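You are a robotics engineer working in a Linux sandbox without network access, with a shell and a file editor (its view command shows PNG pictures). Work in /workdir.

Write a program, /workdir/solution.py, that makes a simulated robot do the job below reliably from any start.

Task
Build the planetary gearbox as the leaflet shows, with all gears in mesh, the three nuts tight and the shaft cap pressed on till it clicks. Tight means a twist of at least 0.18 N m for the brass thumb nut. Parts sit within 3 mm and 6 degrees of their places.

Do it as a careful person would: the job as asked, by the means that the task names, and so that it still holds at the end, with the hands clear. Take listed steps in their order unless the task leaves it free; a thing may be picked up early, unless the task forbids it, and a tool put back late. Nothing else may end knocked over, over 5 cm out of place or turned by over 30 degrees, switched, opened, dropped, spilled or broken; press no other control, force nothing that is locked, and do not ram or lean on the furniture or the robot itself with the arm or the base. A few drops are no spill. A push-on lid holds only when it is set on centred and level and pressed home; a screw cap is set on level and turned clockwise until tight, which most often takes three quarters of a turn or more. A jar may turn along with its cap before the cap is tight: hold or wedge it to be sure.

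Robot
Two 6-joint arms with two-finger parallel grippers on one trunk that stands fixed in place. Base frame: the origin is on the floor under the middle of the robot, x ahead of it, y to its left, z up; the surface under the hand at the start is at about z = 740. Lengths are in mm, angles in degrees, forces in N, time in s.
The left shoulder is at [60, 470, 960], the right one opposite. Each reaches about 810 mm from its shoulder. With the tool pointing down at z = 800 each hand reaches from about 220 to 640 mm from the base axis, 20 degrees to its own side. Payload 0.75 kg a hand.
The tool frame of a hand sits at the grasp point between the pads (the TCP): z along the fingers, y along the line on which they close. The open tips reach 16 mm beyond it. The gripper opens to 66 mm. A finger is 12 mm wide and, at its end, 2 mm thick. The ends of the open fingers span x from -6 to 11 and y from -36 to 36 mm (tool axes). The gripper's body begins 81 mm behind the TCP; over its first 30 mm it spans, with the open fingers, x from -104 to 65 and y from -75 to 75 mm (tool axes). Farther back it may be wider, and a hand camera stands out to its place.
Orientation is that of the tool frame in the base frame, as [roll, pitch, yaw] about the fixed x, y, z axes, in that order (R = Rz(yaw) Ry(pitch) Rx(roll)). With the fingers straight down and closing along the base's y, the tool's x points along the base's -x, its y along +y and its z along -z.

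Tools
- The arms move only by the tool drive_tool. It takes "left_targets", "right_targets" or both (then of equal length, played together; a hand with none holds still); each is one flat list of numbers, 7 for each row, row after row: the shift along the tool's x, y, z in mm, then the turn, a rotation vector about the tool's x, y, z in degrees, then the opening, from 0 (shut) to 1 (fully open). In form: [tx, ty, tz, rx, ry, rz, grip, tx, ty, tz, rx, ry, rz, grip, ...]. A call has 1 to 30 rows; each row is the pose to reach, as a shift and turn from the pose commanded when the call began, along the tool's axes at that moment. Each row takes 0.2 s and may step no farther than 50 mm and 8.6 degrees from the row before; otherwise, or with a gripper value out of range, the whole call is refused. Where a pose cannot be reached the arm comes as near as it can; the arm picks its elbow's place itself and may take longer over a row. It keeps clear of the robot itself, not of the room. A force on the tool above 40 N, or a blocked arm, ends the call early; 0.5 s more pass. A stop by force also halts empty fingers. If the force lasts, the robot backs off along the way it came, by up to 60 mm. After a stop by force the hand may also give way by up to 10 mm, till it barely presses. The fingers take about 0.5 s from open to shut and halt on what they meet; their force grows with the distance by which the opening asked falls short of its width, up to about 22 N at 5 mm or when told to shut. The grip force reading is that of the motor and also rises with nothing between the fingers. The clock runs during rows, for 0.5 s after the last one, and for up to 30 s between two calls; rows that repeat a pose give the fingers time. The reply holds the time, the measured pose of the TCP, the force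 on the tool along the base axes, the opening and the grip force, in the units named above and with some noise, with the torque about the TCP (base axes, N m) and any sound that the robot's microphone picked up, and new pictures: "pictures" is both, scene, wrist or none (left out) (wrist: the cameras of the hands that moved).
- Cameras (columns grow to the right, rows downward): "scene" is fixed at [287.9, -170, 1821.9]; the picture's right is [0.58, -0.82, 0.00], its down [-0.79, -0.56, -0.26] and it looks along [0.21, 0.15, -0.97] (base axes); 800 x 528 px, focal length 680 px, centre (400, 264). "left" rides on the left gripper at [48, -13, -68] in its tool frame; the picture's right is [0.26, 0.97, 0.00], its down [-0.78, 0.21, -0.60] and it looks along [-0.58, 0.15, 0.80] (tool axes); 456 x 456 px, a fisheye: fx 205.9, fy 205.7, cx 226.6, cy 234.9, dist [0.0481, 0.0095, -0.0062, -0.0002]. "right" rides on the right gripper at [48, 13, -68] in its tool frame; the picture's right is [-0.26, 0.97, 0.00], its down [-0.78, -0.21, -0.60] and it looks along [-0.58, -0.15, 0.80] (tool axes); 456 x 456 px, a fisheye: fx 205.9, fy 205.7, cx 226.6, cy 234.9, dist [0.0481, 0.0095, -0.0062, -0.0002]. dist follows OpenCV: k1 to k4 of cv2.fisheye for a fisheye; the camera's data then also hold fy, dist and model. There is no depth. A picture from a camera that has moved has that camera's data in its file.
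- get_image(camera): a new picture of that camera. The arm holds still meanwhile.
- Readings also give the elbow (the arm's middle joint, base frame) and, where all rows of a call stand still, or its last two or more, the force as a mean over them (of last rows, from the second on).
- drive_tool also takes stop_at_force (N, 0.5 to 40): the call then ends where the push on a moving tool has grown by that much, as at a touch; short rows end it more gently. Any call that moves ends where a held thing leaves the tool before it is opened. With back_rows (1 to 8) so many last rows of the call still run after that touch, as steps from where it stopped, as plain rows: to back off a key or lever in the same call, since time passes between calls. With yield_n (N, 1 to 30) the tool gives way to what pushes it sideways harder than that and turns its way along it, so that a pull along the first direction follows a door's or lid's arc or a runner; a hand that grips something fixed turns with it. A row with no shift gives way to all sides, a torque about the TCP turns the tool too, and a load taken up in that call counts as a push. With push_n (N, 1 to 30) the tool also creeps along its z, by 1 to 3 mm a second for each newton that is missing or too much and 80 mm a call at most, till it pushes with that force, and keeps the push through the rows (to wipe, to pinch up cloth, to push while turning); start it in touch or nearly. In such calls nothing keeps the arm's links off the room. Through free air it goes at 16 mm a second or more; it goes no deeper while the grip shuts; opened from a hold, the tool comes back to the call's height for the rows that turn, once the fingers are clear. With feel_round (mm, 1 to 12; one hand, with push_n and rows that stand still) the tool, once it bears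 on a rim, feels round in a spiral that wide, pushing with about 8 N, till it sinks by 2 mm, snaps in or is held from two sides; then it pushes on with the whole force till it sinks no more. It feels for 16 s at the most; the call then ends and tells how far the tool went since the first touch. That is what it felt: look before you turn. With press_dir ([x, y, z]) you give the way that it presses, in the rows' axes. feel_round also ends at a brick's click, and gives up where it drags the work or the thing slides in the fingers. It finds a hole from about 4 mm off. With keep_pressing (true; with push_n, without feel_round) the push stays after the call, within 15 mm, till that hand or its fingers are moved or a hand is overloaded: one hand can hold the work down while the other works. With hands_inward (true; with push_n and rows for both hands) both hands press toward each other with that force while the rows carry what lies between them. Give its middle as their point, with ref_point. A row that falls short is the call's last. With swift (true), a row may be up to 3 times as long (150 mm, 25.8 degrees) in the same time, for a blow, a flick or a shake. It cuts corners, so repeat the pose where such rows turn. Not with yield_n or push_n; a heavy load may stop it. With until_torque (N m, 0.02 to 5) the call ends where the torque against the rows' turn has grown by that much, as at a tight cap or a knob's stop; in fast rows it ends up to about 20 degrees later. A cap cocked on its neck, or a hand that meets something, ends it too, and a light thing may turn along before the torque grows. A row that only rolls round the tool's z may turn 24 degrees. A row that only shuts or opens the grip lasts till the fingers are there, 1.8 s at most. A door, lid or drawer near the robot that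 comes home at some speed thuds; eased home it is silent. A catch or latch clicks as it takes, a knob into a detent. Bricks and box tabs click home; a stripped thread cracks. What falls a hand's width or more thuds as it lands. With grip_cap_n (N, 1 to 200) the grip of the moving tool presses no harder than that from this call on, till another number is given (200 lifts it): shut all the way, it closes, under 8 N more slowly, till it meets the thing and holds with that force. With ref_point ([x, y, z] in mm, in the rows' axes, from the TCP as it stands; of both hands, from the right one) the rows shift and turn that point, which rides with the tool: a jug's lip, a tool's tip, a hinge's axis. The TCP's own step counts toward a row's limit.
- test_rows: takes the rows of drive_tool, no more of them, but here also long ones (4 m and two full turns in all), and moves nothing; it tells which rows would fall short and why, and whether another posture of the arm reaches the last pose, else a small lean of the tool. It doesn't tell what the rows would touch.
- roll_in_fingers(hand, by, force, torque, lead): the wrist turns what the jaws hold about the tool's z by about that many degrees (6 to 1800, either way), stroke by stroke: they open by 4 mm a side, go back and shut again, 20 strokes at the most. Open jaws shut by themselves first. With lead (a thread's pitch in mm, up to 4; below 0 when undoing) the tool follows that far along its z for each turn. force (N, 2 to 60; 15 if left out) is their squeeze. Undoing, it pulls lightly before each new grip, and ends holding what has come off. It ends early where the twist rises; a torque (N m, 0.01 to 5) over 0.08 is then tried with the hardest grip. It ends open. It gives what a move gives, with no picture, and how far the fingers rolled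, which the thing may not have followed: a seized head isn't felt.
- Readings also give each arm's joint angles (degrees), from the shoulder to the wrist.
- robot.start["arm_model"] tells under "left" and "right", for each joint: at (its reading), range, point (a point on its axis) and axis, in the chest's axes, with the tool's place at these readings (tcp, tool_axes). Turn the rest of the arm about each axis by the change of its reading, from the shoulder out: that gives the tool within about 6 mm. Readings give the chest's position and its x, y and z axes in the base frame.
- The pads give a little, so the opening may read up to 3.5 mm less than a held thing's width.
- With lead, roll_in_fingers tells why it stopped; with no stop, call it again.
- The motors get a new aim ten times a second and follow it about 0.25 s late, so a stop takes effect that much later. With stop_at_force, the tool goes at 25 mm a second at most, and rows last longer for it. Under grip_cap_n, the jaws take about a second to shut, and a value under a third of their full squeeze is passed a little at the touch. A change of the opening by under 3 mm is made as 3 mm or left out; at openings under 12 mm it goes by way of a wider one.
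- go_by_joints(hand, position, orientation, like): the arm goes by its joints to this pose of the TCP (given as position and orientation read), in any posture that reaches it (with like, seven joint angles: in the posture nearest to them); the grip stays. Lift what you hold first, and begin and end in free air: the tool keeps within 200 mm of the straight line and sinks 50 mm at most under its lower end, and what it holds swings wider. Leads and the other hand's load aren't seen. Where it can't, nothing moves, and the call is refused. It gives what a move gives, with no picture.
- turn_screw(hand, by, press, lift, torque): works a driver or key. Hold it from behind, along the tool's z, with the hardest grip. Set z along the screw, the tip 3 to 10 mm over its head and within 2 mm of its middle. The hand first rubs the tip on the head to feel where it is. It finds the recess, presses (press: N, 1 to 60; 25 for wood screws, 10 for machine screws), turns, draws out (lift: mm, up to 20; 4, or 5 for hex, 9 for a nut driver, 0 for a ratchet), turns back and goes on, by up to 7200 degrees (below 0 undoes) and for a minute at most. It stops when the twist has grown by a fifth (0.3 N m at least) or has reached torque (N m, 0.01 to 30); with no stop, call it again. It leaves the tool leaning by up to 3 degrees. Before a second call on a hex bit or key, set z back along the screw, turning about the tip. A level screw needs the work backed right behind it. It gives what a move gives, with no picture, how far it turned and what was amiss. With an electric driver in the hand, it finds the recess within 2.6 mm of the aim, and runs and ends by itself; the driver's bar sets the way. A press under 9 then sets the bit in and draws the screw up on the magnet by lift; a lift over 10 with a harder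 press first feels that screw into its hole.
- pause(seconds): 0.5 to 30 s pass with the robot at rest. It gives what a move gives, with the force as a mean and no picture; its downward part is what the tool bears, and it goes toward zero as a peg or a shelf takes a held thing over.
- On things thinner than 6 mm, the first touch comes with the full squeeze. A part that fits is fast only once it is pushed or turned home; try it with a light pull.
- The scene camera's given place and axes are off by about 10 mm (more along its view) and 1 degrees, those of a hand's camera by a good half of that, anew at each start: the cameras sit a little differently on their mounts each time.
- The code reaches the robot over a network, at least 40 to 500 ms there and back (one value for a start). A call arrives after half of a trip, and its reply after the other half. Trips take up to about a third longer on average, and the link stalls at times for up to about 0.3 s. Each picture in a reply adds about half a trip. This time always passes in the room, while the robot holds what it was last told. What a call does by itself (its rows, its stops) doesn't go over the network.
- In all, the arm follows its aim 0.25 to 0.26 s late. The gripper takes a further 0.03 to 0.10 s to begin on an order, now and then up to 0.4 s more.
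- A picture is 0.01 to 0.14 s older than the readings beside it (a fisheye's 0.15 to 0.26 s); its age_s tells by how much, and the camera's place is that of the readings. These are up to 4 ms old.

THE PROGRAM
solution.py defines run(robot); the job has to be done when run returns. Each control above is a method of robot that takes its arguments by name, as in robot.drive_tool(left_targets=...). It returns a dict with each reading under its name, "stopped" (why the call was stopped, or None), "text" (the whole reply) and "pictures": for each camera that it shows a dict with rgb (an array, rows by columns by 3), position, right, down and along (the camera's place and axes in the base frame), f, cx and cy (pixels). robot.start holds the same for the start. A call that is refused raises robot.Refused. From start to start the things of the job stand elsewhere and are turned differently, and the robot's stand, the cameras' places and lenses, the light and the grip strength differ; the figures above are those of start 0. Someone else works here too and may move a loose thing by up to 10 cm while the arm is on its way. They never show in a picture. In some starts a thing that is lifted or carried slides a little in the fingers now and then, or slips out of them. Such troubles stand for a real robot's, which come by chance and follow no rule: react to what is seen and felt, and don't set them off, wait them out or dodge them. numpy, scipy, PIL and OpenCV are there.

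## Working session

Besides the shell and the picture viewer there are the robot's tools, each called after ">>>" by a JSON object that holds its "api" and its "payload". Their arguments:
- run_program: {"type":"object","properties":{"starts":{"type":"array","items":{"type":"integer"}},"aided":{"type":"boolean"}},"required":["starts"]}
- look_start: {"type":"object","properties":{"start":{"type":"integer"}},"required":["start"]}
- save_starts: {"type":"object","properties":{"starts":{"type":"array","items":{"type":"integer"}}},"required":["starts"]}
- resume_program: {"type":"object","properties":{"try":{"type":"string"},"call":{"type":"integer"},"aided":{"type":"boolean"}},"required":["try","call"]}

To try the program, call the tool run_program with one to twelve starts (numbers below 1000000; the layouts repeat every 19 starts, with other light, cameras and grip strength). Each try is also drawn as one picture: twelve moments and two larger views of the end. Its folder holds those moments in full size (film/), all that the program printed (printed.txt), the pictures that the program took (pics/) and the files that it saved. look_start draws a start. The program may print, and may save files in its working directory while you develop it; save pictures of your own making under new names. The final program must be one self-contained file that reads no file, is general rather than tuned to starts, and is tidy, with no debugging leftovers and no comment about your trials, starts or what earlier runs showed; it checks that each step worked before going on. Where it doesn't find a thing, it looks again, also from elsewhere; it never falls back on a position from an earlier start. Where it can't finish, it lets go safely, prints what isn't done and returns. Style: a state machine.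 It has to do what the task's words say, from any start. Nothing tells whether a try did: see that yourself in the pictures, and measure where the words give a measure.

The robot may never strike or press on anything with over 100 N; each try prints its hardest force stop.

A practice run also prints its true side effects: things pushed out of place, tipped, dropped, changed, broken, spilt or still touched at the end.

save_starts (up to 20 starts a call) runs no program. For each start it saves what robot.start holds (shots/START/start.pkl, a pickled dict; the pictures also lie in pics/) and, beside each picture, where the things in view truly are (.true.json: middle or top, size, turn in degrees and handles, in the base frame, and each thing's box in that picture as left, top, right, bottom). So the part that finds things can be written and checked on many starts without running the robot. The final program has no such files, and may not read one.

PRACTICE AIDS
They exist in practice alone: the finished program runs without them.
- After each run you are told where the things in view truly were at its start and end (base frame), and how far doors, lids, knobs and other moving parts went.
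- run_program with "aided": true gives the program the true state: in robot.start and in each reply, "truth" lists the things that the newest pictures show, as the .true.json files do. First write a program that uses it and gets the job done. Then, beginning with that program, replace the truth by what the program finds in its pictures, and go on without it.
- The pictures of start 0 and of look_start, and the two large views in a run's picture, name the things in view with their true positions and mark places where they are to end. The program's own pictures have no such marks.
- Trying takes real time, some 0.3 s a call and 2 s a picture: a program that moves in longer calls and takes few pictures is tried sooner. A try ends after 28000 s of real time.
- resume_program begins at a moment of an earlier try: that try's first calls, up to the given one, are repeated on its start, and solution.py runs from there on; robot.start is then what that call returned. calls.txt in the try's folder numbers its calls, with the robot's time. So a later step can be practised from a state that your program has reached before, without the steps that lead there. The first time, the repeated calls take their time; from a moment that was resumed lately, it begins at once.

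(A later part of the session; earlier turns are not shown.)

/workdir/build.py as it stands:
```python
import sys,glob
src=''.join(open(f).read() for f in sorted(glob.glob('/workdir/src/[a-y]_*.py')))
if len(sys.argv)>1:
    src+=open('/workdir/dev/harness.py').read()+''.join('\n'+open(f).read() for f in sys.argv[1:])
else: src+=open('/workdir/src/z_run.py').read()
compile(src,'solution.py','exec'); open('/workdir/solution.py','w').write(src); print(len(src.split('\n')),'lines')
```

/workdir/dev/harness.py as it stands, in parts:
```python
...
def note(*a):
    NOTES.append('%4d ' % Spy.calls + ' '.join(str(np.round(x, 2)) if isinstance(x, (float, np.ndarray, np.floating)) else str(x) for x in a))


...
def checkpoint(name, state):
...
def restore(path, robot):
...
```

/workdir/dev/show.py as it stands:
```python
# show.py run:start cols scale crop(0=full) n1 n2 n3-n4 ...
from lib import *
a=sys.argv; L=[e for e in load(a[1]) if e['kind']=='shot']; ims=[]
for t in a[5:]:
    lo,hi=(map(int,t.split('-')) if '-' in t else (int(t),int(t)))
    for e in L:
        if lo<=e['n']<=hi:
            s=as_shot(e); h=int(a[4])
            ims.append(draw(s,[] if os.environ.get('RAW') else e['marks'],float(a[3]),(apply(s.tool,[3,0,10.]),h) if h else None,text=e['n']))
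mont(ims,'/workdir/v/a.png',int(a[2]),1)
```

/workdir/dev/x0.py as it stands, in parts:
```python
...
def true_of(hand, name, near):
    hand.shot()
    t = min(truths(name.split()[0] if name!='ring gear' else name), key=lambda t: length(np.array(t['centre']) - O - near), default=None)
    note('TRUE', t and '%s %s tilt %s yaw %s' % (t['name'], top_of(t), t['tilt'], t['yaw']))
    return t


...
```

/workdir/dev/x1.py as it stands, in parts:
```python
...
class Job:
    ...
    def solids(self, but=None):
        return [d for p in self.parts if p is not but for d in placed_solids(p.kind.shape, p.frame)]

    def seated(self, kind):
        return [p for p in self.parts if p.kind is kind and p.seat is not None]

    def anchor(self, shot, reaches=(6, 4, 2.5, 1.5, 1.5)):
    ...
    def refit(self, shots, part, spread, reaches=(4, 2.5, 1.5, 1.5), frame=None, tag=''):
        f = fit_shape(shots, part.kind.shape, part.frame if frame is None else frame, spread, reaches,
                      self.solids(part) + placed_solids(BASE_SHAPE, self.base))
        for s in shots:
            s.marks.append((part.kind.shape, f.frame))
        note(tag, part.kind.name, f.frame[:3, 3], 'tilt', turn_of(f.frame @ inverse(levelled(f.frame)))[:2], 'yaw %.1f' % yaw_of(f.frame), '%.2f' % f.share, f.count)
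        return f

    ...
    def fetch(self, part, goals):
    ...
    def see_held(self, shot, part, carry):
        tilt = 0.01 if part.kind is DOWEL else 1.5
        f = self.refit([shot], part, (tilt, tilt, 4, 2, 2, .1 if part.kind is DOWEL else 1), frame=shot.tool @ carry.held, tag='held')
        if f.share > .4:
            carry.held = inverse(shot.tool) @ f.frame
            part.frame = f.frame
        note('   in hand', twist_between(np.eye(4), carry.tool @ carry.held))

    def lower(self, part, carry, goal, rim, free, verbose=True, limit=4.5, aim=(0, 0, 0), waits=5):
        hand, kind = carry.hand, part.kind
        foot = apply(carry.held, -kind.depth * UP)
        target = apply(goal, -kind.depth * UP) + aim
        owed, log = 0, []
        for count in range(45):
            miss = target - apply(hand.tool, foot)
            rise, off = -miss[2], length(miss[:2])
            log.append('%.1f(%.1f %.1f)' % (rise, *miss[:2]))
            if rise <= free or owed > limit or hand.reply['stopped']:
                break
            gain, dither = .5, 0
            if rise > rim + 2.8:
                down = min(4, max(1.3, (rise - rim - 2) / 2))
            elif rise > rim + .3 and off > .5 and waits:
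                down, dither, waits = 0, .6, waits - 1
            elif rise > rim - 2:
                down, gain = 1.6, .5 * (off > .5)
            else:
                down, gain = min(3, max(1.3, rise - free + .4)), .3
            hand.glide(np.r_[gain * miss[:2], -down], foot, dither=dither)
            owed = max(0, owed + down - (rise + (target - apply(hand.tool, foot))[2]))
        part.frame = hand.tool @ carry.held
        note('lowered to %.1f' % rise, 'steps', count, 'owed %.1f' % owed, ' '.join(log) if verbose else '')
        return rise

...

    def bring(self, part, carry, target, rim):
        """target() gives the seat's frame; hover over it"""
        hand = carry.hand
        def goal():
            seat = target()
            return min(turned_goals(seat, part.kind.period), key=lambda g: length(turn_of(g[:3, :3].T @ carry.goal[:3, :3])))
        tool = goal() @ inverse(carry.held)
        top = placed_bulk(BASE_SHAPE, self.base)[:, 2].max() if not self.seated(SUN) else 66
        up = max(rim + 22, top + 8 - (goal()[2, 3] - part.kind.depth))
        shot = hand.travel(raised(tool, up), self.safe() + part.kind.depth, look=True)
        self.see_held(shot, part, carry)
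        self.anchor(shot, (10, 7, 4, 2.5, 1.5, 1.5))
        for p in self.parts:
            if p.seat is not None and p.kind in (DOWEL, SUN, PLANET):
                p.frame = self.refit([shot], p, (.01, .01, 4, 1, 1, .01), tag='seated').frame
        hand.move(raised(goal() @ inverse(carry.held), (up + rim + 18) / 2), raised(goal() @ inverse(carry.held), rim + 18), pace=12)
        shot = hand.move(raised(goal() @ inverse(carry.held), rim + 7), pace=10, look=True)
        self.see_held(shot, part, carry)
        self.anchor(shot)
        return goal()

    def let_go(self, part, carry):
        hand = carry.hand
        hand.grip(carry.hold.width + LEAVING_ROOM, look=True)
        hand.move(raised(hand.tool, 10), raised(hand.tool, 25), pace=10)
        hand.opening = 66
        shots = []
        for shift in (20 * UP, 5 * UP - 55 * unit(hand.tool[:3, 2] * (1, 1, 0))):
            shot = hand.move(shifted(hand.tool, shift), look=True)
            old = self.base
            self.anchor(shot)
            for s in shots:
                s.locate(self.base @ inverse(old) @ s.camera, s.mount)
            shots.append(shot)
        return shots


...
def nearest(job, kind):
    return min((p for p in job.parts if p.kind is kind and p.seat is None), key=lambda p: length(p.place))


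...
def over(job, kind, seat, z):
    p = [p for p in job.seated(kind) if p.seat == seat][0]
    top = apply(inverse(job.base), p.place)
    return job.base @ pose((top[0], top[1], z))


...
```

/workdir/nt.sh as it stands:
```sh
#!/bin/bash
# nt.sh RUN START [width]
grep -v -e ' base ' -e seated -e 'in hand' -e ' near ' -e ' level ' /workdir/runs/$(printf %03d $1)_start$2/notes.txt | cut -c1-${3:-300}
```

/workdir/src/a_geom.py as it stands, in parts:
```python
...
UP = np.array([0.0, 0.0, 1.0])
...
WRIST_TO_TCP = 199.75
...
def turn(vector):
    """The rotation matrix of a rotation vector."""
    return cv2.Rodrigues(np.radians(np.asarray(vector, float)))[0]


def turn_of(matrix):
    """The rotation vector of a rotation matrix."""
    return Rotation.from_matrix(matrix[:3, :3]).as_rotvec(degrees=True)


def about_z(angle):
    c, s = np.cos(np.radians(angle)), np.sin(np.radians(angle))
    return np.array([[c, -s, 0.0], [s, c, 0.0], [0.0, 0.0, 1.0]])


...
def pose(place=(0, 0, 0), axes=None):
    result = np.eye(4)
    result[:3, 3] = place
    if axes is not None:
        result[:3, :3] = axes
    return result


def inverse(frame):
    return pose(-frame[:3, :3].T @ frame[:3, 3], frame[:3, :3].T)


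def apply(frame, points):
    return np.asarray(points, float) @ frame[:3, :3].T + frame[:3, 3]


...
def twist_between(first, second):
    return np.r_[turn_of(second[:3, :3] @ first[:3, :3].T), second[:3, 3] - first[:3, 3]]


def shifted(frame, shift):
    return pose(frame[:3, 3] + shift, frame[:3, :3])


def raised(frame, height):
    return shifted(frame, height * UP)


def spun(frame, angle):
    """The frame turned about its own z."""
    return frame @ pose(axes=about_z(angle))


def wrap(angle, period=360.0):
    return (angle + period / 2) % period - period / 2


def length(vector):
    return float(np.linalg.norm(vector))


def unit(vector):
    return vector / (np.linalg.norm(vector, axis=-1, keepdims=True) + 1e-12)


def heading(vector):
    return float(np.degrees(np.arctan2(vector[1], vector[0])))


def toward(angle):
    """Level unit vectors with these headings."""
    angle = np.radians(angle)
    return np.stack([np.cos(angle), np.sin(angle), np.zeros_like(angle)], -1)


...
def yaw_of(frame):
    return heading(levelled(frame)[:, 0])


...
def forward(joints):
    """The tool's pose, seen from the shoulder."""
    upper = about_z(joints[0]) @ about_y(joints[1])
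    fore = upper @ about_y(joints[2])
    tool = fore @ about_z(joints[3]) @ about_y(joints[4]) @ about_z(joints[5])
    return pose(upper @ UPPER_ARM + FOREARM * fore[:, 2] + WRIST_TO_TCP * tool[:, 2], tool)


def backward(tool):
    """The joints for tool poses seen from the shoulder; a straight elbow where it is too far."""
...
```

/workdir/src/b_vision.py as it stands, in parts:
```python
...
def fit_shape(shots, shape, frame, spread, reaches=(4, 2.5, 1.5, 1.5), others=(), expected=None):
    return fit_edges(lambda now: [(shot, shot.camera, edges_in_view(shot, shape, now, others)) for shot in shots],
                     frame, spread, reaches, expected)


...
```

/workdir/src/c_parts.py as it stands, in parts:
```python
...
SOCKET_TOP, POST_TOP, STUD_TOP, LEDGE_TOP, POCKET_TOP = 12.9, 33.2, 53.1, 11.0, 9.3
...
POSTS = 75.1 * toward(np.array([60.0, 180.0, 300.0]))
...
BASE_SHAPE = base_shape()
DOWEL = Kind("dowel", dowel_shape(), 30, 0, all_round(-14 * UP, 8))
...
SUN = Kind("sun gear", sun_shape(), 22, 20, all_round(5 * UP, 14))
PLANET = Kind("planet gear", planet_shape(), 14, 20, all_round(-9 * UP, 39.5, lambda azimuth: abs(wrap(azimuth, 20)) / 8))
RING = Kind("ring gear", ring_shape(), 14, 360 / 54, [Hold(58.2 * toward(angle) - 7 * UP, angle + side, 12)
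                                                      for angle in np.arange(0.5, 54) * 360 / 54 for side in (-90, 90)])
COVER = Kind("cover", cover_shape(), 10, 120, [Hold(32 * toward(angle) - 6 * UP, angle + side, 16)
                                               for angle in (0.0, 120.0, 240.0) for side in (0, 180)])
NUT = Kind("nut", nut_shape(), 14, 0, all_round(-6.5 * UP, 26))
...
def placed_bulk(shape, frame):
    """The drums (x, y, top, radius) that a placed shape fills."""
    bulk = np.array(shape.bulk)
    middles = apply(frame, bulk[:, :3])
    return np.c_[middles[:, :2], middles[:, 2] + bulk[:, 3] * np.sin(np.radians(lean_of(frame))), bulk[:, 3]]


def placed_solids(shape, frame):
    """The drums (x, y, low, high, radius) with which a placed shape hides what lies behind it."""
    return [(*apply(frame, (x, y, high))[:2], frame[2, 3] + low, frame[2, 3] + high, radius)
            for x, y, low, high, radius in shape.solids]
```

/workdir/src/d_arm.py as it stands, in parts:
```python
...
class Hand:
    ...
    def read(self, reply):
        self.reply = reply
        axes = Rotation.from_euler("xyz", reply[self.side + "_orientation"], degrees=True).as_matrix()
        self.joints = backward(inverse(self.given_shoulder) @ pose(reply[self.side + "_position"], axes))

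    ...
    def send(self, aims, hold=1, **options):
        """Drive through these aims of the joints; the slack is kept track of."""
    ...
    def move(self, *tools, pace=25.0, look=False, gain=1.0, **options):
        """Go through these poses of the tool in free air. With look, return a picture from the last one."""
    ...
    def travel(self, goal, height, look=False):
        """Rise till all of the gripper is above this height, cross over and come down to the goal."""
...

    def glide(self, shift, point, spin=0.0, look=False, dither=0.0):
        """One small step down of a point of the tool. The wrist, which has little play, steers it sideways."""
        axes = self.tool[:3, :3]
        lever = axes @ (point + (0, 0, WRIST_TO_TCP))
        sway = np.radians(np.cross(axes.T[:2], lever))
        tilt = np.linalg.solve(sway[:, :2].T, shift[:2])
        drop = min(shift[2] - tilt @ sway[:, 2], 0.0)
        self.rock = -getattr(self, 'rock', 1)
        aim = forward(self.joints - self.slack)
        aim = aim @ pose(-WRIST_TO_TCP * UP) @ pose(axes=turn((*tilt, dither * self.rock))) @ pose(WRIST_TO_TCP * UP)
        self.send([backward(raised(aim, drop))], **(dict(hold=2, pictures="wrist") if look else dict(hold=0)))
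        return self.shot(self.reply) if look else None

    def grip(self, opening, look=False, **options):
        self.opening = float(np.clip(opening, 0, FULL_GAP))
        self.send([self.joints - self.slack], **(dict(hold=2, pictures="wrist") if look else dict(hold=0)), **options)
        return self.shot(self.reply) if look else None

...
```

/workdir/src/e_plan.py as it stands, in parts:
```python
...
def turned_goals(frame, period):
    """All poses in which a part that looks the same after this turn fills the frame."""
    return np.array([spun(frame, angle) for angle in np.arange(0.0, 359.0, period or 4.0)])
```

```bash
cd /workdir; ./nt.sh 25 0 230| grep -v -e held -e checkp
```

```text
 582 ===== planet gear 0
 584 inspect planet gear [-152.46  134.11    1.7 ] tilt [ -0.01 -16.81] yaw 51.8 0.77 227
 584 carry left 8.8 lean 37.0 az -159.74 -11.89 [-39.  45.  82. -15.  68. -36.] [-50.  61.  48.  35.  46. 128.] cpu 0.62
 589 at grasp [ 1.98 -0.64  0.18] 3
 590 gripped G [-152.6  133.9   -7.7] F [-0.1  0.   6.1] gap 38.2  []
 604 lowered to 10.4 steps 8 owed 6.5 21.6(0.0 1.0) 20.8(-0.4 1.6) 18.7(0.2 0.9) 17.1(0.6 0.5) 13.1(0.8 -1.3) 12.1(0.7 -1.6) 11.9(0.1 0.1) 11.4(-0.9 0.2) 10.4(-2.5 -0.1)
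 604    spin 0 twist [ 0.19  1.35 -0.12]
 605    wiggled 4 [-2.62  0.91 -9.24] [0.29 1.36 0.32]
 606 lowered to 9.3 steps 1 owed 3.1 9.2(-2.6 0.9) 9.3(-2.6 1.0)
 607    wiggled 8 [-2.31  1.46 -9.32] [0.42 1.29 0.05]
 608 lowered to 9.2 steps 1 owed 2.9 9.3(-2.3 1.5) 9.2(-2.8 2.5)
 619 lowered to 1.0 steps 6 owed 0.4 18.7(1.5 -0.7) 13.4(2.0 -1.6) 12.8(-0.3 -1.1) 9.5(-0.0 -1.5) 7.2(0.0 -1.0) 5.4(0.0 -0.7) 1.0(0.5 -0.8)
 619    spin 5 twist [-0.27 -0.14  0.12]
 631 lowered to 10.7 steps 7 owed 5.3 20.1(-0.6 -1.6) 17.0(-0.6 -0.8) 15.6(-0.4 -0.9) 13.2(0.1 -1.4) 13.4(-0.2 -0.7) 13.0(-0.6 0.2) 11.3(-0.5 0.2) 10.7(-1.4 -0.0)
 631    spin 10 twist [ 0.56 -0.16 -0.28]
 632    wiggled 4 [ 0.3  -1.63 -3.25] [ 0.29 -0.9   0.11]
 638 lowered to 26.3 steps 1 owed 4.6 25.7(-0.2 3.3) 26.3(-1.4 4.7)
 638    spin -5 twist [1.   0.8  0.27]
 639    wiggled 4 [  2.7    0.67 -13.  ] [-0.41 -0.14  0.42]
 640 lowered to 14.6 steps 1 owed 3.2 13.0(2.7 0.7) 14.6(0.8 1.1)
 641    wiggled 8 [ -0.26   2.56 -20.37] [0.41 0.73 0.12]
 650 lowered to 13.9 steps 9 owed 4.5 20.4(-0.3 2.6) 18.9(-0.4 1.2) 17.2(-0.3 0.9) 15.6(-0.0 1.4) 16.2(-0.5 1.5) 16.4(-1.0 0.9) 14.2(0.1 -0.9) 13.7(0.7 -1.1) 12.3(0.5 0.5) 13.9(-1.7 1.0)
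 667 lowered to 8.5 steps 14 owed 6.0 26.5(-1.9 2.5) 22.7(-1.6 2.1) 18.5(-1.4 0.6) 17.8(-1.9 0.4) 17.6(-1.4 1.0) 17.4(-1.2 1.9) 16.6(-0.5 1.4) 15.0(0.8 -1.5) 15.4(-0.4 -0.5) 15.1(-0.0 -0.4) 13.5(-0.3 -0.2) 12.7(-0.2 -0.2) 11.4(-0.
 667    spin 0 twist [  0.12  -1.24 -11.55]
 668    wiggled 4 [-2.21 -2.79 -8.33] [  0.21  -1.25 -11.52]
 670 lowered to 7.5 steps 2 owed 5.1 8.3(-2.2 -2.8) 7.8(-2.4 -1.7) 7.5(-3.3 -0.4)
 671    wiggled 8 [-2.65 -0.05 -6.07] [  0.8   -1.51 -11.05]
 672 lowered to 5.8 steps 1 owed 2.8 6.1(-2.6 -0.1) 5.8(-2.7 -0.1)
 677 lowered to 23.6 steps 2 owed 6.2 25.4(-1.4 1.1) 24.7(-2.3 2.6) 23.6(-1.7 3.4)
 677    spin 0 twist [0.67 0.02 2.4 ]
 678    wiggled 4 [  0.8    0.7  -11.12] [-0.31 -1.14  2.53]
 679 lowered to 11.5 steps 1 owed 3.4 11.1(0.8 0.7) 11.5(0.3 0.5)
 680    wiggled 8 [  2.26   0.57 -10.43] [-0.24 -0.97  2.59]
 681 lowered to 12.3 steps 1 owed 4.9 10.4(2.3 0.6) 12.3(0.9 0.3)
 696 lowered to 13.3 steps 12 owed 5.7 24.8(-0.9 -0.5) 20.8(-0.9 -0.9) 16.7(-0.7 -1.3) 17.1(-0.8 0.2) 17.4(-1.1 1.3) 16.2(-0.6 0.7) 14.4(-0.4 -1.8) 15.2(-1.2 -0.3) 14.0(0.4 -0.3) 14.0(0.4 -0.3) 12.3(0.6 -0.6) 13.5(-1.6 0.9) 13.3(-
 696    spin 0 twist [ 0.87 -0.93 -1.44]
 697    wiggled 4 [ 0.12 -1.55 -2.73] [ 0.26 -1.69 -1.04]
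 701 other sun gear [-5.52  3.78 26.31] tilt [ 0.17 -0.12] yaw -107.2 0.62 173
 701 result planet gear [31.04  5.42 26.57] tilt [ 0.27 -0.17] yaw -158.4 0.97 270
 702 TRUE planet gear [32.   5.  28.5] tilt 0 yaw -158.0
 702 ===== planet gear 1
 705 inspect planet gear [-81.86 197.11   3.97] tilt [-0.2   0.03] yaw 3.4 1.00 293
 705 carry left 3.54 lean 28.0 az -76.62 -61.42 [-26.  34. 107. -45.  31. -84.] [ -42.   48.   71.  -13.   37. -145.] cpu 0.49
 710 at grasp [-0.3 -0.5 -0.8] 3
 711 gripped G [-81.9 196.6  -4.7] F [-2.4  0.8  2.4] gap 38.0  []
 725 lowered to 1.4 steps 9 owed 0.0 21.8(-1.5 0.7) 18.3(-0.1 0.2) 18.1(0.1 0.1) 16.9(0.4 0.1) 15.1(0.2 -0.2) 14.0(0.2 -0.1) 11.9(-0.1 -0.1) 8.6(-0.1 0.1) 5.3(0.3 -0.3) 1.4(0.7 -0.4)
 725    spin 0 twist [-0.45  0.18 -0.03]
 739 lowered to 12.2 steps 9 owed 5.6 23.6(-2.0 1.1) 20.6(-2.5 0.6) 19.7(-2.3 0.7) 17.8(-1.3 0.3) 18.1(-1.9 0.8) 13.0(1.6 -1.2) 13.6(-1.0 -0.1) 12.8(-1.3 -0.2) 12.3(-1.3 -0.5) 12.2(-1.1 -0.5)
 739    spin 5 twist [ 0.04 -0.59 -0.05]
 740    wiggled 4 [ 0.39 -0.87 -5.52] [-0.05 -1.21  0.38]
 742 lowered to 2.3 steps 2 owed 2.3 5.5(0.4 -0.9) 4.6(-0.1 -0.6) 2.3(0.1 -0.7)
 759 lowered to 1.4 steps 12 owed 0.3 24.1(-0.8 0.1) 21.9(-1.6 0.9) 18.6(-1.3 0.3) 17.0(-0.3 -0.4) 15.9(-0.6 -0.2) 14.7(-0.2 -0.8) 15.4(-0.4 0.3) 13.8(0.1 -0.1) 11.5(0.3 -0.3) 9.0(-0.0 0.2) 6.0(0.0 0.2) 2.8(-0.1 0.3) 1.4(-0.1 0.5)
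 759    spin 10 twist [-1.59  1.12  4.18]
 775 lowered to 1.4 steps 11 owed 1.6 20.0(1.3 -0.3) 16.7(1.7 -0.9) 16.5(0.2 -0.3) 14.9(0.5 -0.1) 13.3(0.5 0.2) 13.3(0.0 0.6) 12.4(-0.9 0.8) 11.9(-1.1 0.6) 6.2(0.9 -0.3) 3.5(0.8 -0.3) 2.6(0.7 -0.4) 1.4(1.0 -0.2)
 775    spin -5 twist [-0.27  0.55  1.21]
 782 lowered to 19.2 steps 4 owed 5.3 23.8(-0.4 2.2) 20.6(-0.4 2.0) 20.4(-1.0 2.4) 19.2(-1.6 1.2) 19.2(-1.9 1.2)
 782    spin 0 twist [-0.27  0.62 18.52]
 783    wiggled 4 [ -3.23  -0.79 -14.54] [-0.34  0.32 18.74]
 786 lowered to 13.8 steps 3 owed 3.5 14.5(-3.2 -0.8) 13.4(-2.7 -2.4) 13.9(-1.1 -0.4) 13.8(-0.7 -0.2)
 787    wiggled 8 [-2.21 -1.26 -9.22] [ 0.03 -0.44 19.43]
 788 lowered to 9.2 steps 1 owed 3.0 9.2(-2.2 -1.3) 9.2(-2.6 -0.4)
 800 lowered to 1.1 steps 9 owed 0.1 22.0(-0.2 0.1) 17.8(-0.2 -0.3) 16.4(-0.2 -0.2) 15.5(-0.2 -0.5) 13.3(-0.6 -0.2) 13.1(-1.1 0.2) 10.8(-1.0 -0.1) 7.2(0.4 -0.9) 6.7(0.1 -0.6) 1.1(0.2 -0.8)
 800    spin 0 twist [  0.11  -0.36 -11.  ]
 804 other sun gear [-5.33  3.4  26.66] tilt [ 0.05 -0.1 ] yaw -121.2 0.59 163
 804 other planet gear [30.7   4.16 27.13] tilt [ 0.16 -0.16] yaw -165.5 0.92 258
 804 result planet gear [-23.96  34.75  26.99] tilt [-0.12 -1.03] yaw 10.1 0.96 268
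 805 TRUE planet gear [-23.   35.   28.5] tilt 0 yaw 10.0
 805 ===== planet gear 2
 807 inspect planet gear [-88.46 386.6    7.27] tilt [ 0.21 -0.21] yaw -90.1 0.98 288
 807 carry left 10.7 lean 41.0 az -80.17 -97.07 [  8.  34. 116. -56.  51. -39.] [-39.  65.  41. -38.  60. -99.] cpu 0.67
 813 at grasp [ 0.05 -1.18  0.09] 4
 814 gripped G [-88.5 385.8  -2.4] F [-2.7  0.   2.1] gap 38.6  []
 822 lowered to 22.2 steps 3 owed 4.8 28.4(-3.5 2.8) 27.5(-3.0 3.4) 22.1(-0.7 0.6) 22.2(-2.0 0.9)
 822    spin 0 twist [-0.04  1.29  0.76]
 823    wiggled 4 [ 2.86  1.81 -9.7 ] [-0.54  0.57  1.67]
 824 lowered to 9.8 steps 1 owed 3.1 9.7(2.9 1.8) 9.8(1.7 2.2)
 825    wiggled 8 [  5.49   1.05 -16.37] [-0.51  0.95  4.8 ]
 831 lowered to 13.0 steps 6 owed 2.7 16.4(5.5 1.0) 15.2(4.0 0.8) 14.6(0.3 0.9) 14.4(0.6 0.7) 13.5(0.2 0.1) 13.1(-0.1 -0.5) 13.0(-0.4 -0.4)
 840 lowered to 18.4 steps 4 owed 5.2 24.1(-1.6 2.2) 24.1(-1.9 2.7) 18.9(-0.9 1.2) 18.8(-0.9 1.1) 18.4(-1.2 1.1)
 840    spin 5 twist [-0.06  0.85  0.68]
 841    wiggled 4 [ 2.31  2.45 -9.44] [-0.46  0.22  1.28]
 842 lowered to 9.4 steps 1 owed 3.0 9.4(2.3 2.5) 9.4(1.6 2.6)
 843    wiggled 8 [ 0.91  2.1  -8.82] [-0.52  0.39  1.26]
 844 lowered to 8.8 steps 1 owed 3.0 8.8(0.9 2.1) 8.8(0.5 2.2)
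 863 lowered to 11.2 steps 14 owed 6.3 26.5(-2.9 1.8) 22.8(-2.4 0.5) 22.9(-3.1 0.9) 17.0(-0.5 -0.3) 15.3(-0.2 -0.4) 15.1(-0.8 -0.5) 15.0(-0.4 0.3) 15.0(-0.4 0.4) 14.6(-0.6 -0.1) 14.6(0.2 -0.4) 14.5(0.0 -0.5) 12.0(1.3 -0.6) 12.2(-1
 863    spin 10 twist [ 0.6  -0.22  0.17]
 864    wiggled 4 [ 0.93  4.69 -8.32] [ 0.74 -0.59  0.73]
 865 lowered to 8.4 steps 1 owed 3.0 8.3(0.9 4.7) 8.4(0.7 4.7)
 866    wiggled 8 [ 0.7   4.09 -7.85] [0.52 0.1  1.11]
 867 lowered to 7.8 steps 1 owed 3.0 7.9(0.7 4.1) 7.8(0.4 4.2)
 879 lowered to 2.0 steps 7 owed 1.1 15.6(4.4 0.9) 14.8(1.9 1.1) 14.1(1.4 0.9) 11.2(1.7 0.1) 8.3(1.0 -0.6) 7.1(0.7 -0.3) 3.0(1.1 0.7) 2.0(0.2 0.4)
 879    spin -5 twist [-1.08  0.41 -0.31]
 895 lowered to 2.4 steps 13 owed 4.4 25.1(-2.0 2.1) 21.5(-0.8 2.2) 21.2(-1.3 2.1) 16.5(-0.1 0.8) 16.0(0.1 0.2) 14.4(0.1 0.1) 13.4(0.1 -0.0) 12.0(0.1 0.1) 8.8(0.0 -0.2) 6.4(0.0 0.2) 2.6(1.0 0.4) 3.0(-0.2 0.7) 3.0(-0.3 1.1) 2.4(-0.
 895    spin 0 twist [-2.29  0.47  1.7 ]
 899 other sun gear [-4.65  4.45 25.26] tilt [-0.3  -0.13] yaw -121.5 0.62 175
 899 other planet gear [-23.35  35.67  25.2 ] tilt [-0.48 -1.05] yaw 15.3 0.95 263
 899 other planet gear [31.56  5.14 25.76] tilt [-0.2  -0.19] yaw -165.3 0.98 125
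 899 result planet gear [-21.48 -27.77  25.59] tilt [-0.66 -0.39] yaw -105.3 0.95 247
 900 TRUE planet gear [-21.  -28.   28.5] tilt 0 yaw -105.0
```

```bash
cd /workdir; python3 - <<'E'
s=open('src/d_arm.py').read()
a=s.index('    def glide('); b=s.index('    def grip(')
s=s[:a]+'''    def steered(self, aim, point, shift, roll=0.0):
        """An aim that shifts a point of the tool: down by the arm, sideways by the wrist, which has little play."""
        axes = self.tool[:3, :3]
        sway = np.radians(np.cross(axes.T, axes @ (point + (0, 0, WRIST_TO_TCP))))
        tilt = np.linalg.solve(sway[:2, :2].T, shift[:2] - roll * sway[2, :2])
        spin = np.r_[tilt, roll]
        aim = forward(aim) @ pose(-WRIST_TO_TCP * UP) @ pose(axes=turn(spin)) @ pose(WRIST_TO_TCP * UP)
        return backward(raised(aim, shift[2] - spin @ sway[:, 2]))

    def glide(self, shift, point, roll=0.0):
        """One small step of a point of the tool."""
        self.send([self.steered(self.joints - self.slack, point, shift, roll)], hold=0)

    def jiggle(self, shift, point, radius, roll):
        """Such a step, with a small circle round its end and a roll to and fro."""
        aim = self.joints - self.slack
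        first = np.random.uniform(0, 360)
        self.send([self.steered(aim, point, shift + radius * toward(first + angle), roll * np.sin(np.radians(angle)))
                   for angle in np.arange(60.0, 361.0, 60.0)] + [self.steered(aim, point, shift)], hold=0)

'''+s[b:]
open('src/d_arm.py','w').write(s)
s=open('dev/x1.py').read()
a=s.index('    def lower('); b=s.index('    def bring(')
s=s[:a]+'''    def lower(self, part, carry, goal, rim, free, aim=(0, 0, 0), waits=5, roll=2.5, patience=5):
        hand, kind = carry.hand, part.kind
        foot = apply(carry.held, -kind.depth * UP)
        target = apply(goal, -kind.depth * UP) + aim
        owed, stalls, log, lowest = 0, 0, [], 99
        for count in range(60):
            miss = target - apply(hand.tool, foot)
            rise, off = -miss[2], length(miss[:2])
            if rise < lowest - 1:
                lowest, stalls = rise, 0
            near = rise < rim + 1.2
            log.append('%.1f(%.1f %.1f)' % (rise, *miss[:2]))
            if rise <= free or owed > 14 or stalls >= patience or hand.reply['stopped']:
                break
            if rise > rim + 2.8:
                down = min(4, max(1.3, (rise - rim - 2) / 2))
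                hand.glide(np.r_[.5 * miss[:2], -down], foot)
            elif rise > rim + .3 and off > .5 and waits:
                down, waits = 0, waits - 1
                hand.glide(np.r_[.5 * miss[:2], 0], foot, .6 * (-1) ** waits)
            elif owed < 2.8 or not near:
                down = 1.6 if rise > rim - 2 else min(2.6, max(1.3, rise - free + .4))
                hand.glide(np.r_[.5 * (off > .5) * miss[:2], -down], foot)
            else:
                down, stalls = (0.8 if stalls else -1), stalls + 1
                hand.jiggle(np.r_[.8 * miss[:2], -down], foot, 0.8 + 0.35 * stalls, roll)
                log.append('J')
                down = max(down, 0)
            sunk = rise + (target - apply(hand.tool, foot))[2]
            owed = max(0, owed + down - sunk)
            if not near and rise - sunk < rim + 1.2:
                owed = min(owed, 1)
        part.frame = hand.tool @ carry.held
        note('lowered to %.1f' % rise, 'steps', count, 'owed %.1f' % owed, ' '.join(log), twist_between(part.frame, goal)[:3])
        return rise

'''+s[b:]
a=s.index('    def bring('); b=s.index('    def let_go(')
s=s[:a]+'''    def bring(self, part, carry, target, rim):
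        """target() gives the seat's frame; hover over it"""
        hand = carry.hand
        def goal():
            seat = target()
            return min(turned_goals(seat, part.kind.period), key=lambda g: length(turn_of(g[:3, :3].T @ carry.goal[:3, :3])))
        tool = goal() @ inverse(carry.held)
        top = placed_bulk(BASE_SHAPE, self.base)[:, 2].max() if not self.seated(SUN) else 66
        up = max(rim + 22, top + 8 - (goal()[2, 3] - part.kind.depth))
        shot = hand.travel(shifted(tool, up * UP - min(28, part.kind.radius + 12) * unit(tool[:3, 2] * (1, 1, 0))), top + 8, look=True)
        self.see_held(shot, part, carry)
        self.anchor(shot, (10, 7, 4, 2.5, 1.5, 1.5))
        self.see_seated([shot])
        hand.move(*(raised(goal() @ inverse(carry.held), h) for h in (up, (up + rim + 18) / 2, rim + 18)), pace=12)
        shot = hand.move(raised(goal() @ inverse(carry.held), rim + 7), pace=10, look=True)
        self.see_held(shot, part, carry)
        self.anchor(shot)
        return goal()

    def see_seated(self, shots):
        for p in self.parts:
            if p.seat is not None and p.kind in (DOWEL, SUN, PLANET) and not self.seated(COVER):
                f = max((fit_shape(shots, p.kind.shape, spun(p.frame, a), (.01, .01, 4, 1.5, 1.5, .01), (4, 2.5, 1.5, 1.5), self.solids(p) + placed_solids(BASE_SHAPE, self.base))
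                         for a in ((0, -6, 6, 10) if p.kind.period else (0,))), key=lambda f: f.count)
                note('seated', p.kind.name, p.seat, twist_between(p.frame, f.frame), f.share, f.count)
                if f.share > .4 and f.count > 15:
                    p.frame = f.frame
                for s in shots:
                    s.marks.append((p.kind.shape, p.frame))

'''+s[b:]
s=s.replace("        tilt = 0.01 if part.kind is DOWEL else 1.5\n","        tilt = 0.01 if part.kind is DOWEL else 4\n")
open('dev/x1.py','w').write(s)
E
cat > dev/x3.py <<'E'
def planet_goal(job, k):
    sun = job.seated(SUN)[0]
    seat = over(job, DOWEL, k, 27.0)
    phi = heading(seat[:3, 3] - sun.place)
    return pose(seat[:3, 3], about_z(2 * phi - yaw_of(sun.frame) + 190))


def ring_goal(job):
    middle = job.base[:3, 3]
    phases = []
    for p in job.seated(PLANET):
        phi = heading(p.place - middle)
        phases.append(phi + (wrap(yaw_of(p.frame) - phi, 20) + 10) / 3)
    mean = np.angle(np.exp(1j * np.radians(54 * np.array(phases))).sum(), deg=True) / 54
    note('ring phases', wrap(np.array(phases) - mean, 360 / 54), mean)
    return pose(apply(job.base, 26 * UP), about_z(mean))


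def seat_it(job, kind, seat, target, rim, free, planned=None, n=1, **k):
    part = nearest(job, kind)
    note('=====', kind.name, seat)
    carry = job.fetch(part, turned_goals(raised(target(), planned or free), kind.period))
    job.carry = carry
    checkpoint(f'{kind.name[:4]}{seat}_held', job)
    for attempt in range(n + 3):
        goal = job.bring(part, carry, target, rim)
        rise = job.lower(part, carry, goal, rim, free, **k)
        true_of(carry.hand, kind.name, goal[:3, 3])
        if rise < free + 2 and attempt >= n - 1: break
        carry.hand.move(raised(carry.hand.tool, 8), pace=8)
    part.seat, part.frame = seat, goal
    shots = job.let_go(part, carry)
    job.see_seated(shots)
    part.frame = job.refit(shots, part, (.01, .01, 4, 1, 1, 2) if kind is DOWEL else (2, 2, 4, 1, 1, 2), tag='result').frame
    true_of(carry.hand, kind.name, goal[:3, 3])
    checkpoint(f'{kind.name[:4]}{seat}', job)
E
cat > dev/x2.py <<'E'
def main(robot):
    job = restore('/workdir/runs/025_start0/cp_plan2.pkl', robot)
    seat_it(job, RING, 0, lambda: ring_goal(job), 15, 2.5, 3, 2, roll=0.6)
E
python3 build.py dev/x0.py dev/x1.py dev/x3.py dev/x2.py
```

```text
1534 lines
```

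>>> {"api": "resume_program", "payload": {"try": "025_start0", "call": 900, "aided": true}}

```text
start 0: the program ran to its end; ended at 1143 s after 56 calls; force stops 0; side effects: none; picture: runs/026_start0/film.png
truly, at the start (base frame, mm): steel dowel middle [430.0, 150.0, 763.0], turned -90.0 degrees; planet gear middle [440.0, 395.0, 759.0], turned -90.0 degrees; steel dowel middle [488.0, 150.0, 763.0], turned -90.0 degrees; planet gear middle [445.0, 207.0, 755.0], turned -16.0 degrees; steel dowel middle [546.0, 150.0, 763.0], turned -90.0 degrees; planet gear middle [376.0, 145.0, 753.0], turned 53.0 degrees; blue bearing middle [510.0, 400.0, 757.0], turned -90.0 degrees; blue bearing middle [510.0, 340.0, 757.0], turned -90.0 degrees; blue bearing middle [510.0, 280.0, 757.0], turned -90.0 degrees; blue bearing middle [510.0, 220.0, 757.0], turned -90.0 degrees; sun gear middle [640.0, 210.0, 780.0], turned -90.0 degrees; ring gear middle [645.0, 360.0, 760.0], turned 148.0 degrees; three-armed cover middle [601.0, -320.0, 761.0], turned -90.0 degrees; hand crank middle [686.0, -87.0, 765.0], turned 92.0 degrees; brass thumb nut middle [435.0, -140.0, 758.0], turned -90.0 degrees; brass thumb nut middle [435.0, -205.0, 758.0], turned -90.0 degrees
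truly, at the end (base frame, mm): steel dowel middle [504.0, -18.0, 775.0], turned -119.0 degrees; planet gear middle [504.0, -17.0, 778.0], turned -109.0 degrees; steel dowel middle [503.0, 44.0, 775.0], turned -81.0 degrees; planet gear middle [503.0, 44.0, 778.0], turned 13.0 degrees; steel dowel middle [557.0, 14.0, 775.0], turned -87.0 degrees; planet gear middle [557.0, 14.0, 778.0], turned 176.0 degrees; sun gear middle [521.0, 13.0, 792.0], turned -61.0 degrees; ring gear middle [520.0, 15.0, 778.0], turned 109.0 degrees; three-armed cover middle [601.0, -320.0, 761.0], turned -90.0 degrees; hand crank middle [686.0, -87.0, 765.0], turned 92.0 degrees; brass thumb nut middle [435.0, -140.0, 758.0], turned -90.0 degrees; brass thumb nut middle [435.0, -205.0, 758.0], turned -90.0 degrees; brass thumb nut middle [393.0, -274.0, 755.0], turned 119.0 degrees; shaft cap middle [441.0, -441.0, 751.0], turned 38.0 degrees; gearbox base middle [521.0, 13.0, 779.0], turned -89.0 degrees; gearbox kit board middle [545.0, 10.0, 752.0], turned -90.0 degrees
calls 956 real 101 cpu 2
```

```bash
cd /workdir; ./nt.sh 26 0 400| grep -v -e checkp
```

```text
 900 ===== ring gear 0
 900 ring phases [ 0.36 -0.6   0.22] 2.64
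 903 inspect ring gear [116.79 352.4    5.97] tilt [-2.7   3.62] yaw 148.0 0.76 466
 903 carry left 4.47 lean 28.0 az 34.28 -10.69 [-14.  45.  80.  31.  43. 117.] [-47.  51.  65.  27.  44. 134.] cpu 0.72
 912 at grasp [ 0.3  -0.15  0.17] 7
 913 gripped G [ 84.1 401.1  -1.8] F [-2.4 -0.1  4.1] gap 10.9  []
 915 held ring gear [115.08 354.89  50.15] tilt [-0.77  0.97] yaw 147.3 0.56 131
 915 ring phases [ 0.36 -0.6   0.22] 2.64
 915 ring phases [ 0.36 -0.6   0.22] 2.64
 916 held ring gear [-34.36   9.03  83.72] tilt [ 1.55 -0.26] yaw 102.3 0.58 138
 916 ring phases [ 0.53 -0.59  0.05] 2.32
 916 ring phases [ 0.53 -0.59  0.05] 2.32
 916 ring phases [ 0.53 -0.59  0.05] 2.32
 917 ring phases [ 0.53 -0.59  0.05] 2.32
 918 held ring gear [-4.56  0.17 49.57] tilt [1.33 0.92] yaw 102.0 0.60 144
 918 ring phases [ 0.66 -0.68  0.02] 3.1
 933 lowered to 12.5 steps 15 owed 6.4 24.5(-1.5 2.5) 23.3(-1.4 3.0) 22.0(-1.3 3.1) 20.2(-1.2 1.7) 19.1(-0.8 1.7) 17.8(-0.0 0.9) 14.2(1.6 -0.5) 13.7(0.5 -1.6) 13.6(0.2 -1.2) J 13.9(-1.2 -0.0) J 13.1(-1.0 -1.0) J 13.3(-1.2 -0.4) J 13.0(-0.5 -0.7) J 13.7(-1.6 0.7) J 12.7(-0.4 -0.5) J 12.5(-0.7 0.0) [-1.66 -1.87  1.38]
 934 TRUE ring gear [-1.   2.  46.5] tilt 5 yaw 106.0
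 935 ring phases [ 0.66 -0.68  0.02] 3.1
 935 ring phases [ 0.66 -0.68  0.02] 3.1
 936 held ring gear [-36.22   7.16  87.71] tilt [-1.43  2.69] yaw 100.5 0.67 163
 936 ring phases [ 1.21  0.03 -1.29] 1.81
 936 ring phases [ 1.21  0.03 -1.29] 1.81
 936 ring phases [ 1.21  0.03 -1.29] 1.81
 937 ring phases [ 1.21  0.03 -1.29] 1.81
 938 held ring gear [-6.26  2.39 46.83] tilt [-0.42  0.22] yaw 100.6 0.96 234
 938 ring phases [ 1.27  0.04 -1.41] 1.83
 950 lowered to 2.2 steps 12 owed 0.6 22.4(0.5 0.6) 20.3(1.2 0.2) 17.2(1.8 -0.2) 16.2(1.2 0.4) 15.3(1.0 -0.2) 14.8(0.3 -0.8) 12.3(0.4 -0.5) 10.4(0.3 -0.4) 9.1(-1.2 1.1) 6.9(-0.6 1.5) 5.9(-0.6 1.4) J 4.5(0.7 0.3) J 2.2(1.4 -1.3) [-0.22 -0.18  0.88]
 951 TRUE ring gear [-4.   5.  37.5] tilt 3 yaw 109.0
 955 result ring gear [-6.58  3.08 25.23] tilt [0.87 0.23] yaw 101.8 0.91 555
 956 TRUE ring gear [-5.   5.  28.5] tilt 0 yaw 109.0
```

```bash
cd /workdir; sed -i "s/    note('ring phases.*//" dev/x3.py; cat > dev/x2.py <<'E'
def main(robot):
    job = restore('/workdir/runs/026_start0/cp_ring0.pkl', robot)
    seat_it(job, COVER, 0, lambda: job.base @ pose(43 * UP, about_z(60)), 20, 1.5, 3, 2, roll=0.6)
    k = 2
    part = nearest(job, NUT)
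    target = lambda: job.base @ pose(POSTS[k] + (STUD_TOP + 12) * UP)
    carry = job.fetch(part, turned_goals(target(), 0))
    goal = job.bring(part, carry, target, 2)
    job.carry, job.goal = carry, goal
    checkpoint('nut_hover', job)
    job.lower(part, carry, goal, 2, -8, roll=1)
    true_of(carry.hand, 'nut', goal[:3, 3])
    checkpoint('nut_on', job)
E
python3 build.py dev/x0.py dev/x1.py dev/x3.py dev/x2.py
```

```text
1544 lines
```

>>> {"api": "resume_program", "payload": {"try": "026_start0", "call": 956, "aided": true}}

```text
start 0: the program ran to its end; ended at 1287 s after 98 calls; force stops 0; side effects: gearbox nut1 is still touched; picture: runs/027_start0/film.png
truly, at the start (base frame, mm): steel dowel middle [430.0, 150.0, 763.0], turned -90.0 degrees; planet gear middle [440.0, 395.0, 759.0], turned -90.0 degrees; steel dowel middle [488.0, 150.0, 763.0], turned -90.0 degrees; planet gear middle [445.0, 207.0, 755.0], turned -16.0 degrees; steel dowel middle [546.0, 150.0, 763.0], turned -90.0 degrees; planet gear middle [376.0, 145.0, 753.0], turned 53.0 degrees; blue bearing middle [510.0, 400.0, 757.0], turned -90.0 degrees; blue bearing middle [510.0, 340.0, 757.0], turned -90.0 degrees; blue bearing middle [510.0, 280.0, 757.0], turned -90.0 degrees; blue bearing middle [510.0, 220.0, 757.0], turned -90.0 degrees; sun gear middle [640.0, 210.0, 780.0], turned -90.0 degrees; ring gear middle [645.0, 360.0, 760.0], turned 148.0 degrees; three-armed cover middle [601.0, -320.0, 761.0], turned -90.0 degrees; hand crank middle [686.0, -87.0, 765.0], turned 92.0 degrees; brass thumb nut middle [435.0, -140.0, 758.0], turned -90.0 degrees; brass thumb nut middle [435.0, -205.0, 758.0], turned -90.0 degrees
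truly, at the end (base frame, mm): steel dowel middle [503.0, -19.0, 775.0], turned -118.0 degrees; planet gear middle [503.0, -19.0, 778.0], turned -108.0 degrees; steel dowel middle [500.0, 43.0, 775.0], turned -80.0 degrees; planet gear middle [500.0, 43.0, 778.0], turned 14.0 degrees; steel dowel middle [555.0, 14.0, 775.0], turned -85.0 degrees; planet gear middle [555.0, 15.0, 778.0], turned 177.0 degrees; sun gear middle [520.0, 13.0, 792.0], turned -60.0 degrees; ring gear middle [519.0, 14.0, 778.0], turned 110.0 degrees; three-armed cover middle [502.0, 11.0, 797.0], turned -87.0 degrees; hand crank middle [686.0, -87.0, 765.0], turned 92.0 degrees; brass thumb nut middle [563.0, -49.0, 818.0], turned -99.0 degrees; brass thumb nut middle [435.0, -205.0, 758.0], turned -90.0 degrees; brass thumb nut middle [393.0, -274.0, 755.0], turned 119.0 degrees; shaft cap middle [441.0, -441.0, 751.0], turned 39.0 degrees; gearbox base middle [519.0, 13.0, 779.0], turned -87.0 degrees; gearbox kit board middle [545.0, 10.0, 752.0], turned -90.0 degrees
calls 1054 real 155 cpu 2
```

```bash
cd /workdir; ./nt.sh 27 0 400
```

```text
 956 ===== cover 0
 960 inspect cover [  92.07 -330.46    4.93] tilt [0.24 0.66] yaw 60.1 0.80 380
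 960 carry right 2.66 lean 33.0 az 60.22 61.65 [  9.  50.  74.  41.  40. 101.] [ 45.  60.  44.  14.  42. 157.] cpu 0.16
 966 at grasp [ 1.05 -0.31  0.11] 4
 967 gripped G [ 108.8 -302.    -1. ] F [-2.9 -0.5  2.4] gap 14.9  []
 969 held cover [  90.46 -332.07   48.65] tilt [ 1.79 -0.9 ] yaw 60.6 0.57 81
 969 checkpoint cove0_held
 970 held cover [-16.1  -23.65  82.94] tilt [-0.28 -0.66] yaw 61.4 0.73 102
 972 held cover [-1.23  2.8  73.58] tilt [0.37 1.  ] yaw 63.6 0.71 101
 995 lowered to 6.5 steps 23 owed 8.3 31.4(-2.7 -0.9) 29.0(-2.5 -0.9) 28.0(-1.0 -0.9) 27.0(-1.2 -1.6) 21.5(0.6 -0.1) 21.5(0.3 -0.4) 17.6(-1.6 0.7) 17.5(-1.5 0.6) 17.5(-1.6 1.2) J 13.4(-1.0 1.4) 13.8(-0.8 1.2) J 10.8(-0.7 0.3) 9.0(-0.3 0.1) 8.5(-0.5 0.1) J 8.6(-0.3 0.2) J 8.2(-0.6 -0.0) J 8.1(-0.4 -0.2) J 8.2(-0.4 -0.2) J 7.3(0.7 -0.2) J 6.9(1.0 -0.5) J 6.5(0.6 -0.4) J 6.5(1.5 0.2) J 6.5(0.8 -0.3) 
 996 TRUE three-armed cover [-24.    3.   68.5] tilt 7 yaw -87.0
 998 held cover [-22.83 -23.42  81.7 ] tilt [-1.49  1.3 ] yaw 61.5 0.58 85
1000 held cover [-5.65  3.02 68.31] tilt [0.18 0.18] yaw 63.1 0.61 90
1022 lowered to 1.4 steps 22 owed 3.2 25.9(0.4 -2.3) 23.8(1.3 0.0) 23.7(1.2 0.2) 24.3(-0.6 -1.6) 22.3(-0.6 0.3) 21.3(0.1 0.5) 19.8(0.5 0.5) 19.0(0.0 0.2) 16.5(0.5 -0.2) 14.6(0.4 -0.3) 13.1(0.0 -0.3) 11.0(-0.1 -0.5) J 8.7(0.5 -0.6) 8.2(-0.4 -1.1) J 7.1(0.9 -0.8) 7.1(0.4 -0.8) J 7.0(1.1 -0.7) J 5.0(1.3 -0.1) J 3.3(-0.3 -0.7) 2.4(1.2 0.2) J 2.3(0.2 0.1) 2.1(0.1 0.1) J 1.4(0.5 0.1) [1.27 0.   2.15]
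1023 TRUE three-armed cover [-24.    1.   54.5] tilt 3 yaw -87.0
1027 result cover [-4.4   2.16 42.59] tilt [-0.06 -0.07] yaw 62.7 0.74 328
1028 TRUE three-armed cover [-23.    2.   45.5] tilt 0 yaw -87.0
1028 checkpoint cove0
1030 inspect nut [ -91.57 -150.15    7.8 ] tilt [ 4.41 -0.49] yaw -0.0 0.98 184
1030 carry right 3.35 lean 28.0 az 80.42 69.92 [ 32.  35. 105.  58.  27.  83.] [ 35.  54.  52.  20.  50. 137.] cpu 0.6
1036 at grasp [0.34 0.28 0.02] 4
1037 gripped G [ -92.  -148.7    1.3] F [-2.5 -1.4  1. ] gap 24.8  []
1039 held nut [ -92.46 -151.34   52.87] tilt [ 3.72 -0.02] yaw -0.2 0.92 83
1040 held nut [ 27.94 -82.81  83.86] tilt [-0.97  0.52] yaw -9.9 0.79 74
1042 held nut [ 39.53 -56.86  76.82] tilt [0.09 0.16] yaw -10.0 0.93 87
1042 checkpoint nut_hover
1053 lowered to 1.8 steps 11 owed 6.3 12.6(-1.2 -3.0) 10.1(-1.6 -1.6) 4.0(0.7 -0.0) 3.6(-0.9 -0.0) 1.9(1.4 1.4) 1.6(0.9 1.2) 1.8(-0.8 0.1) J 1.6(-2.2 -1.5) J 1.8(-0.2 0.9) J 1.5(1.0 0.4) J 1.6(-1.1 -1.8) J 1.8(0.8 0.1) [ 0.5  -1.21 -0.72]
1054 TRUE brass thumb nut [ 38.  -59.   69.5] tilt 3 yaw -99.0
1054 checkpoint nut_on
```

```bash
cd /workdir/dev; python3 show.py 27:0 3 1.15 0 972 996 1026 1027 1040 1054
```

```text
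(no output)
```

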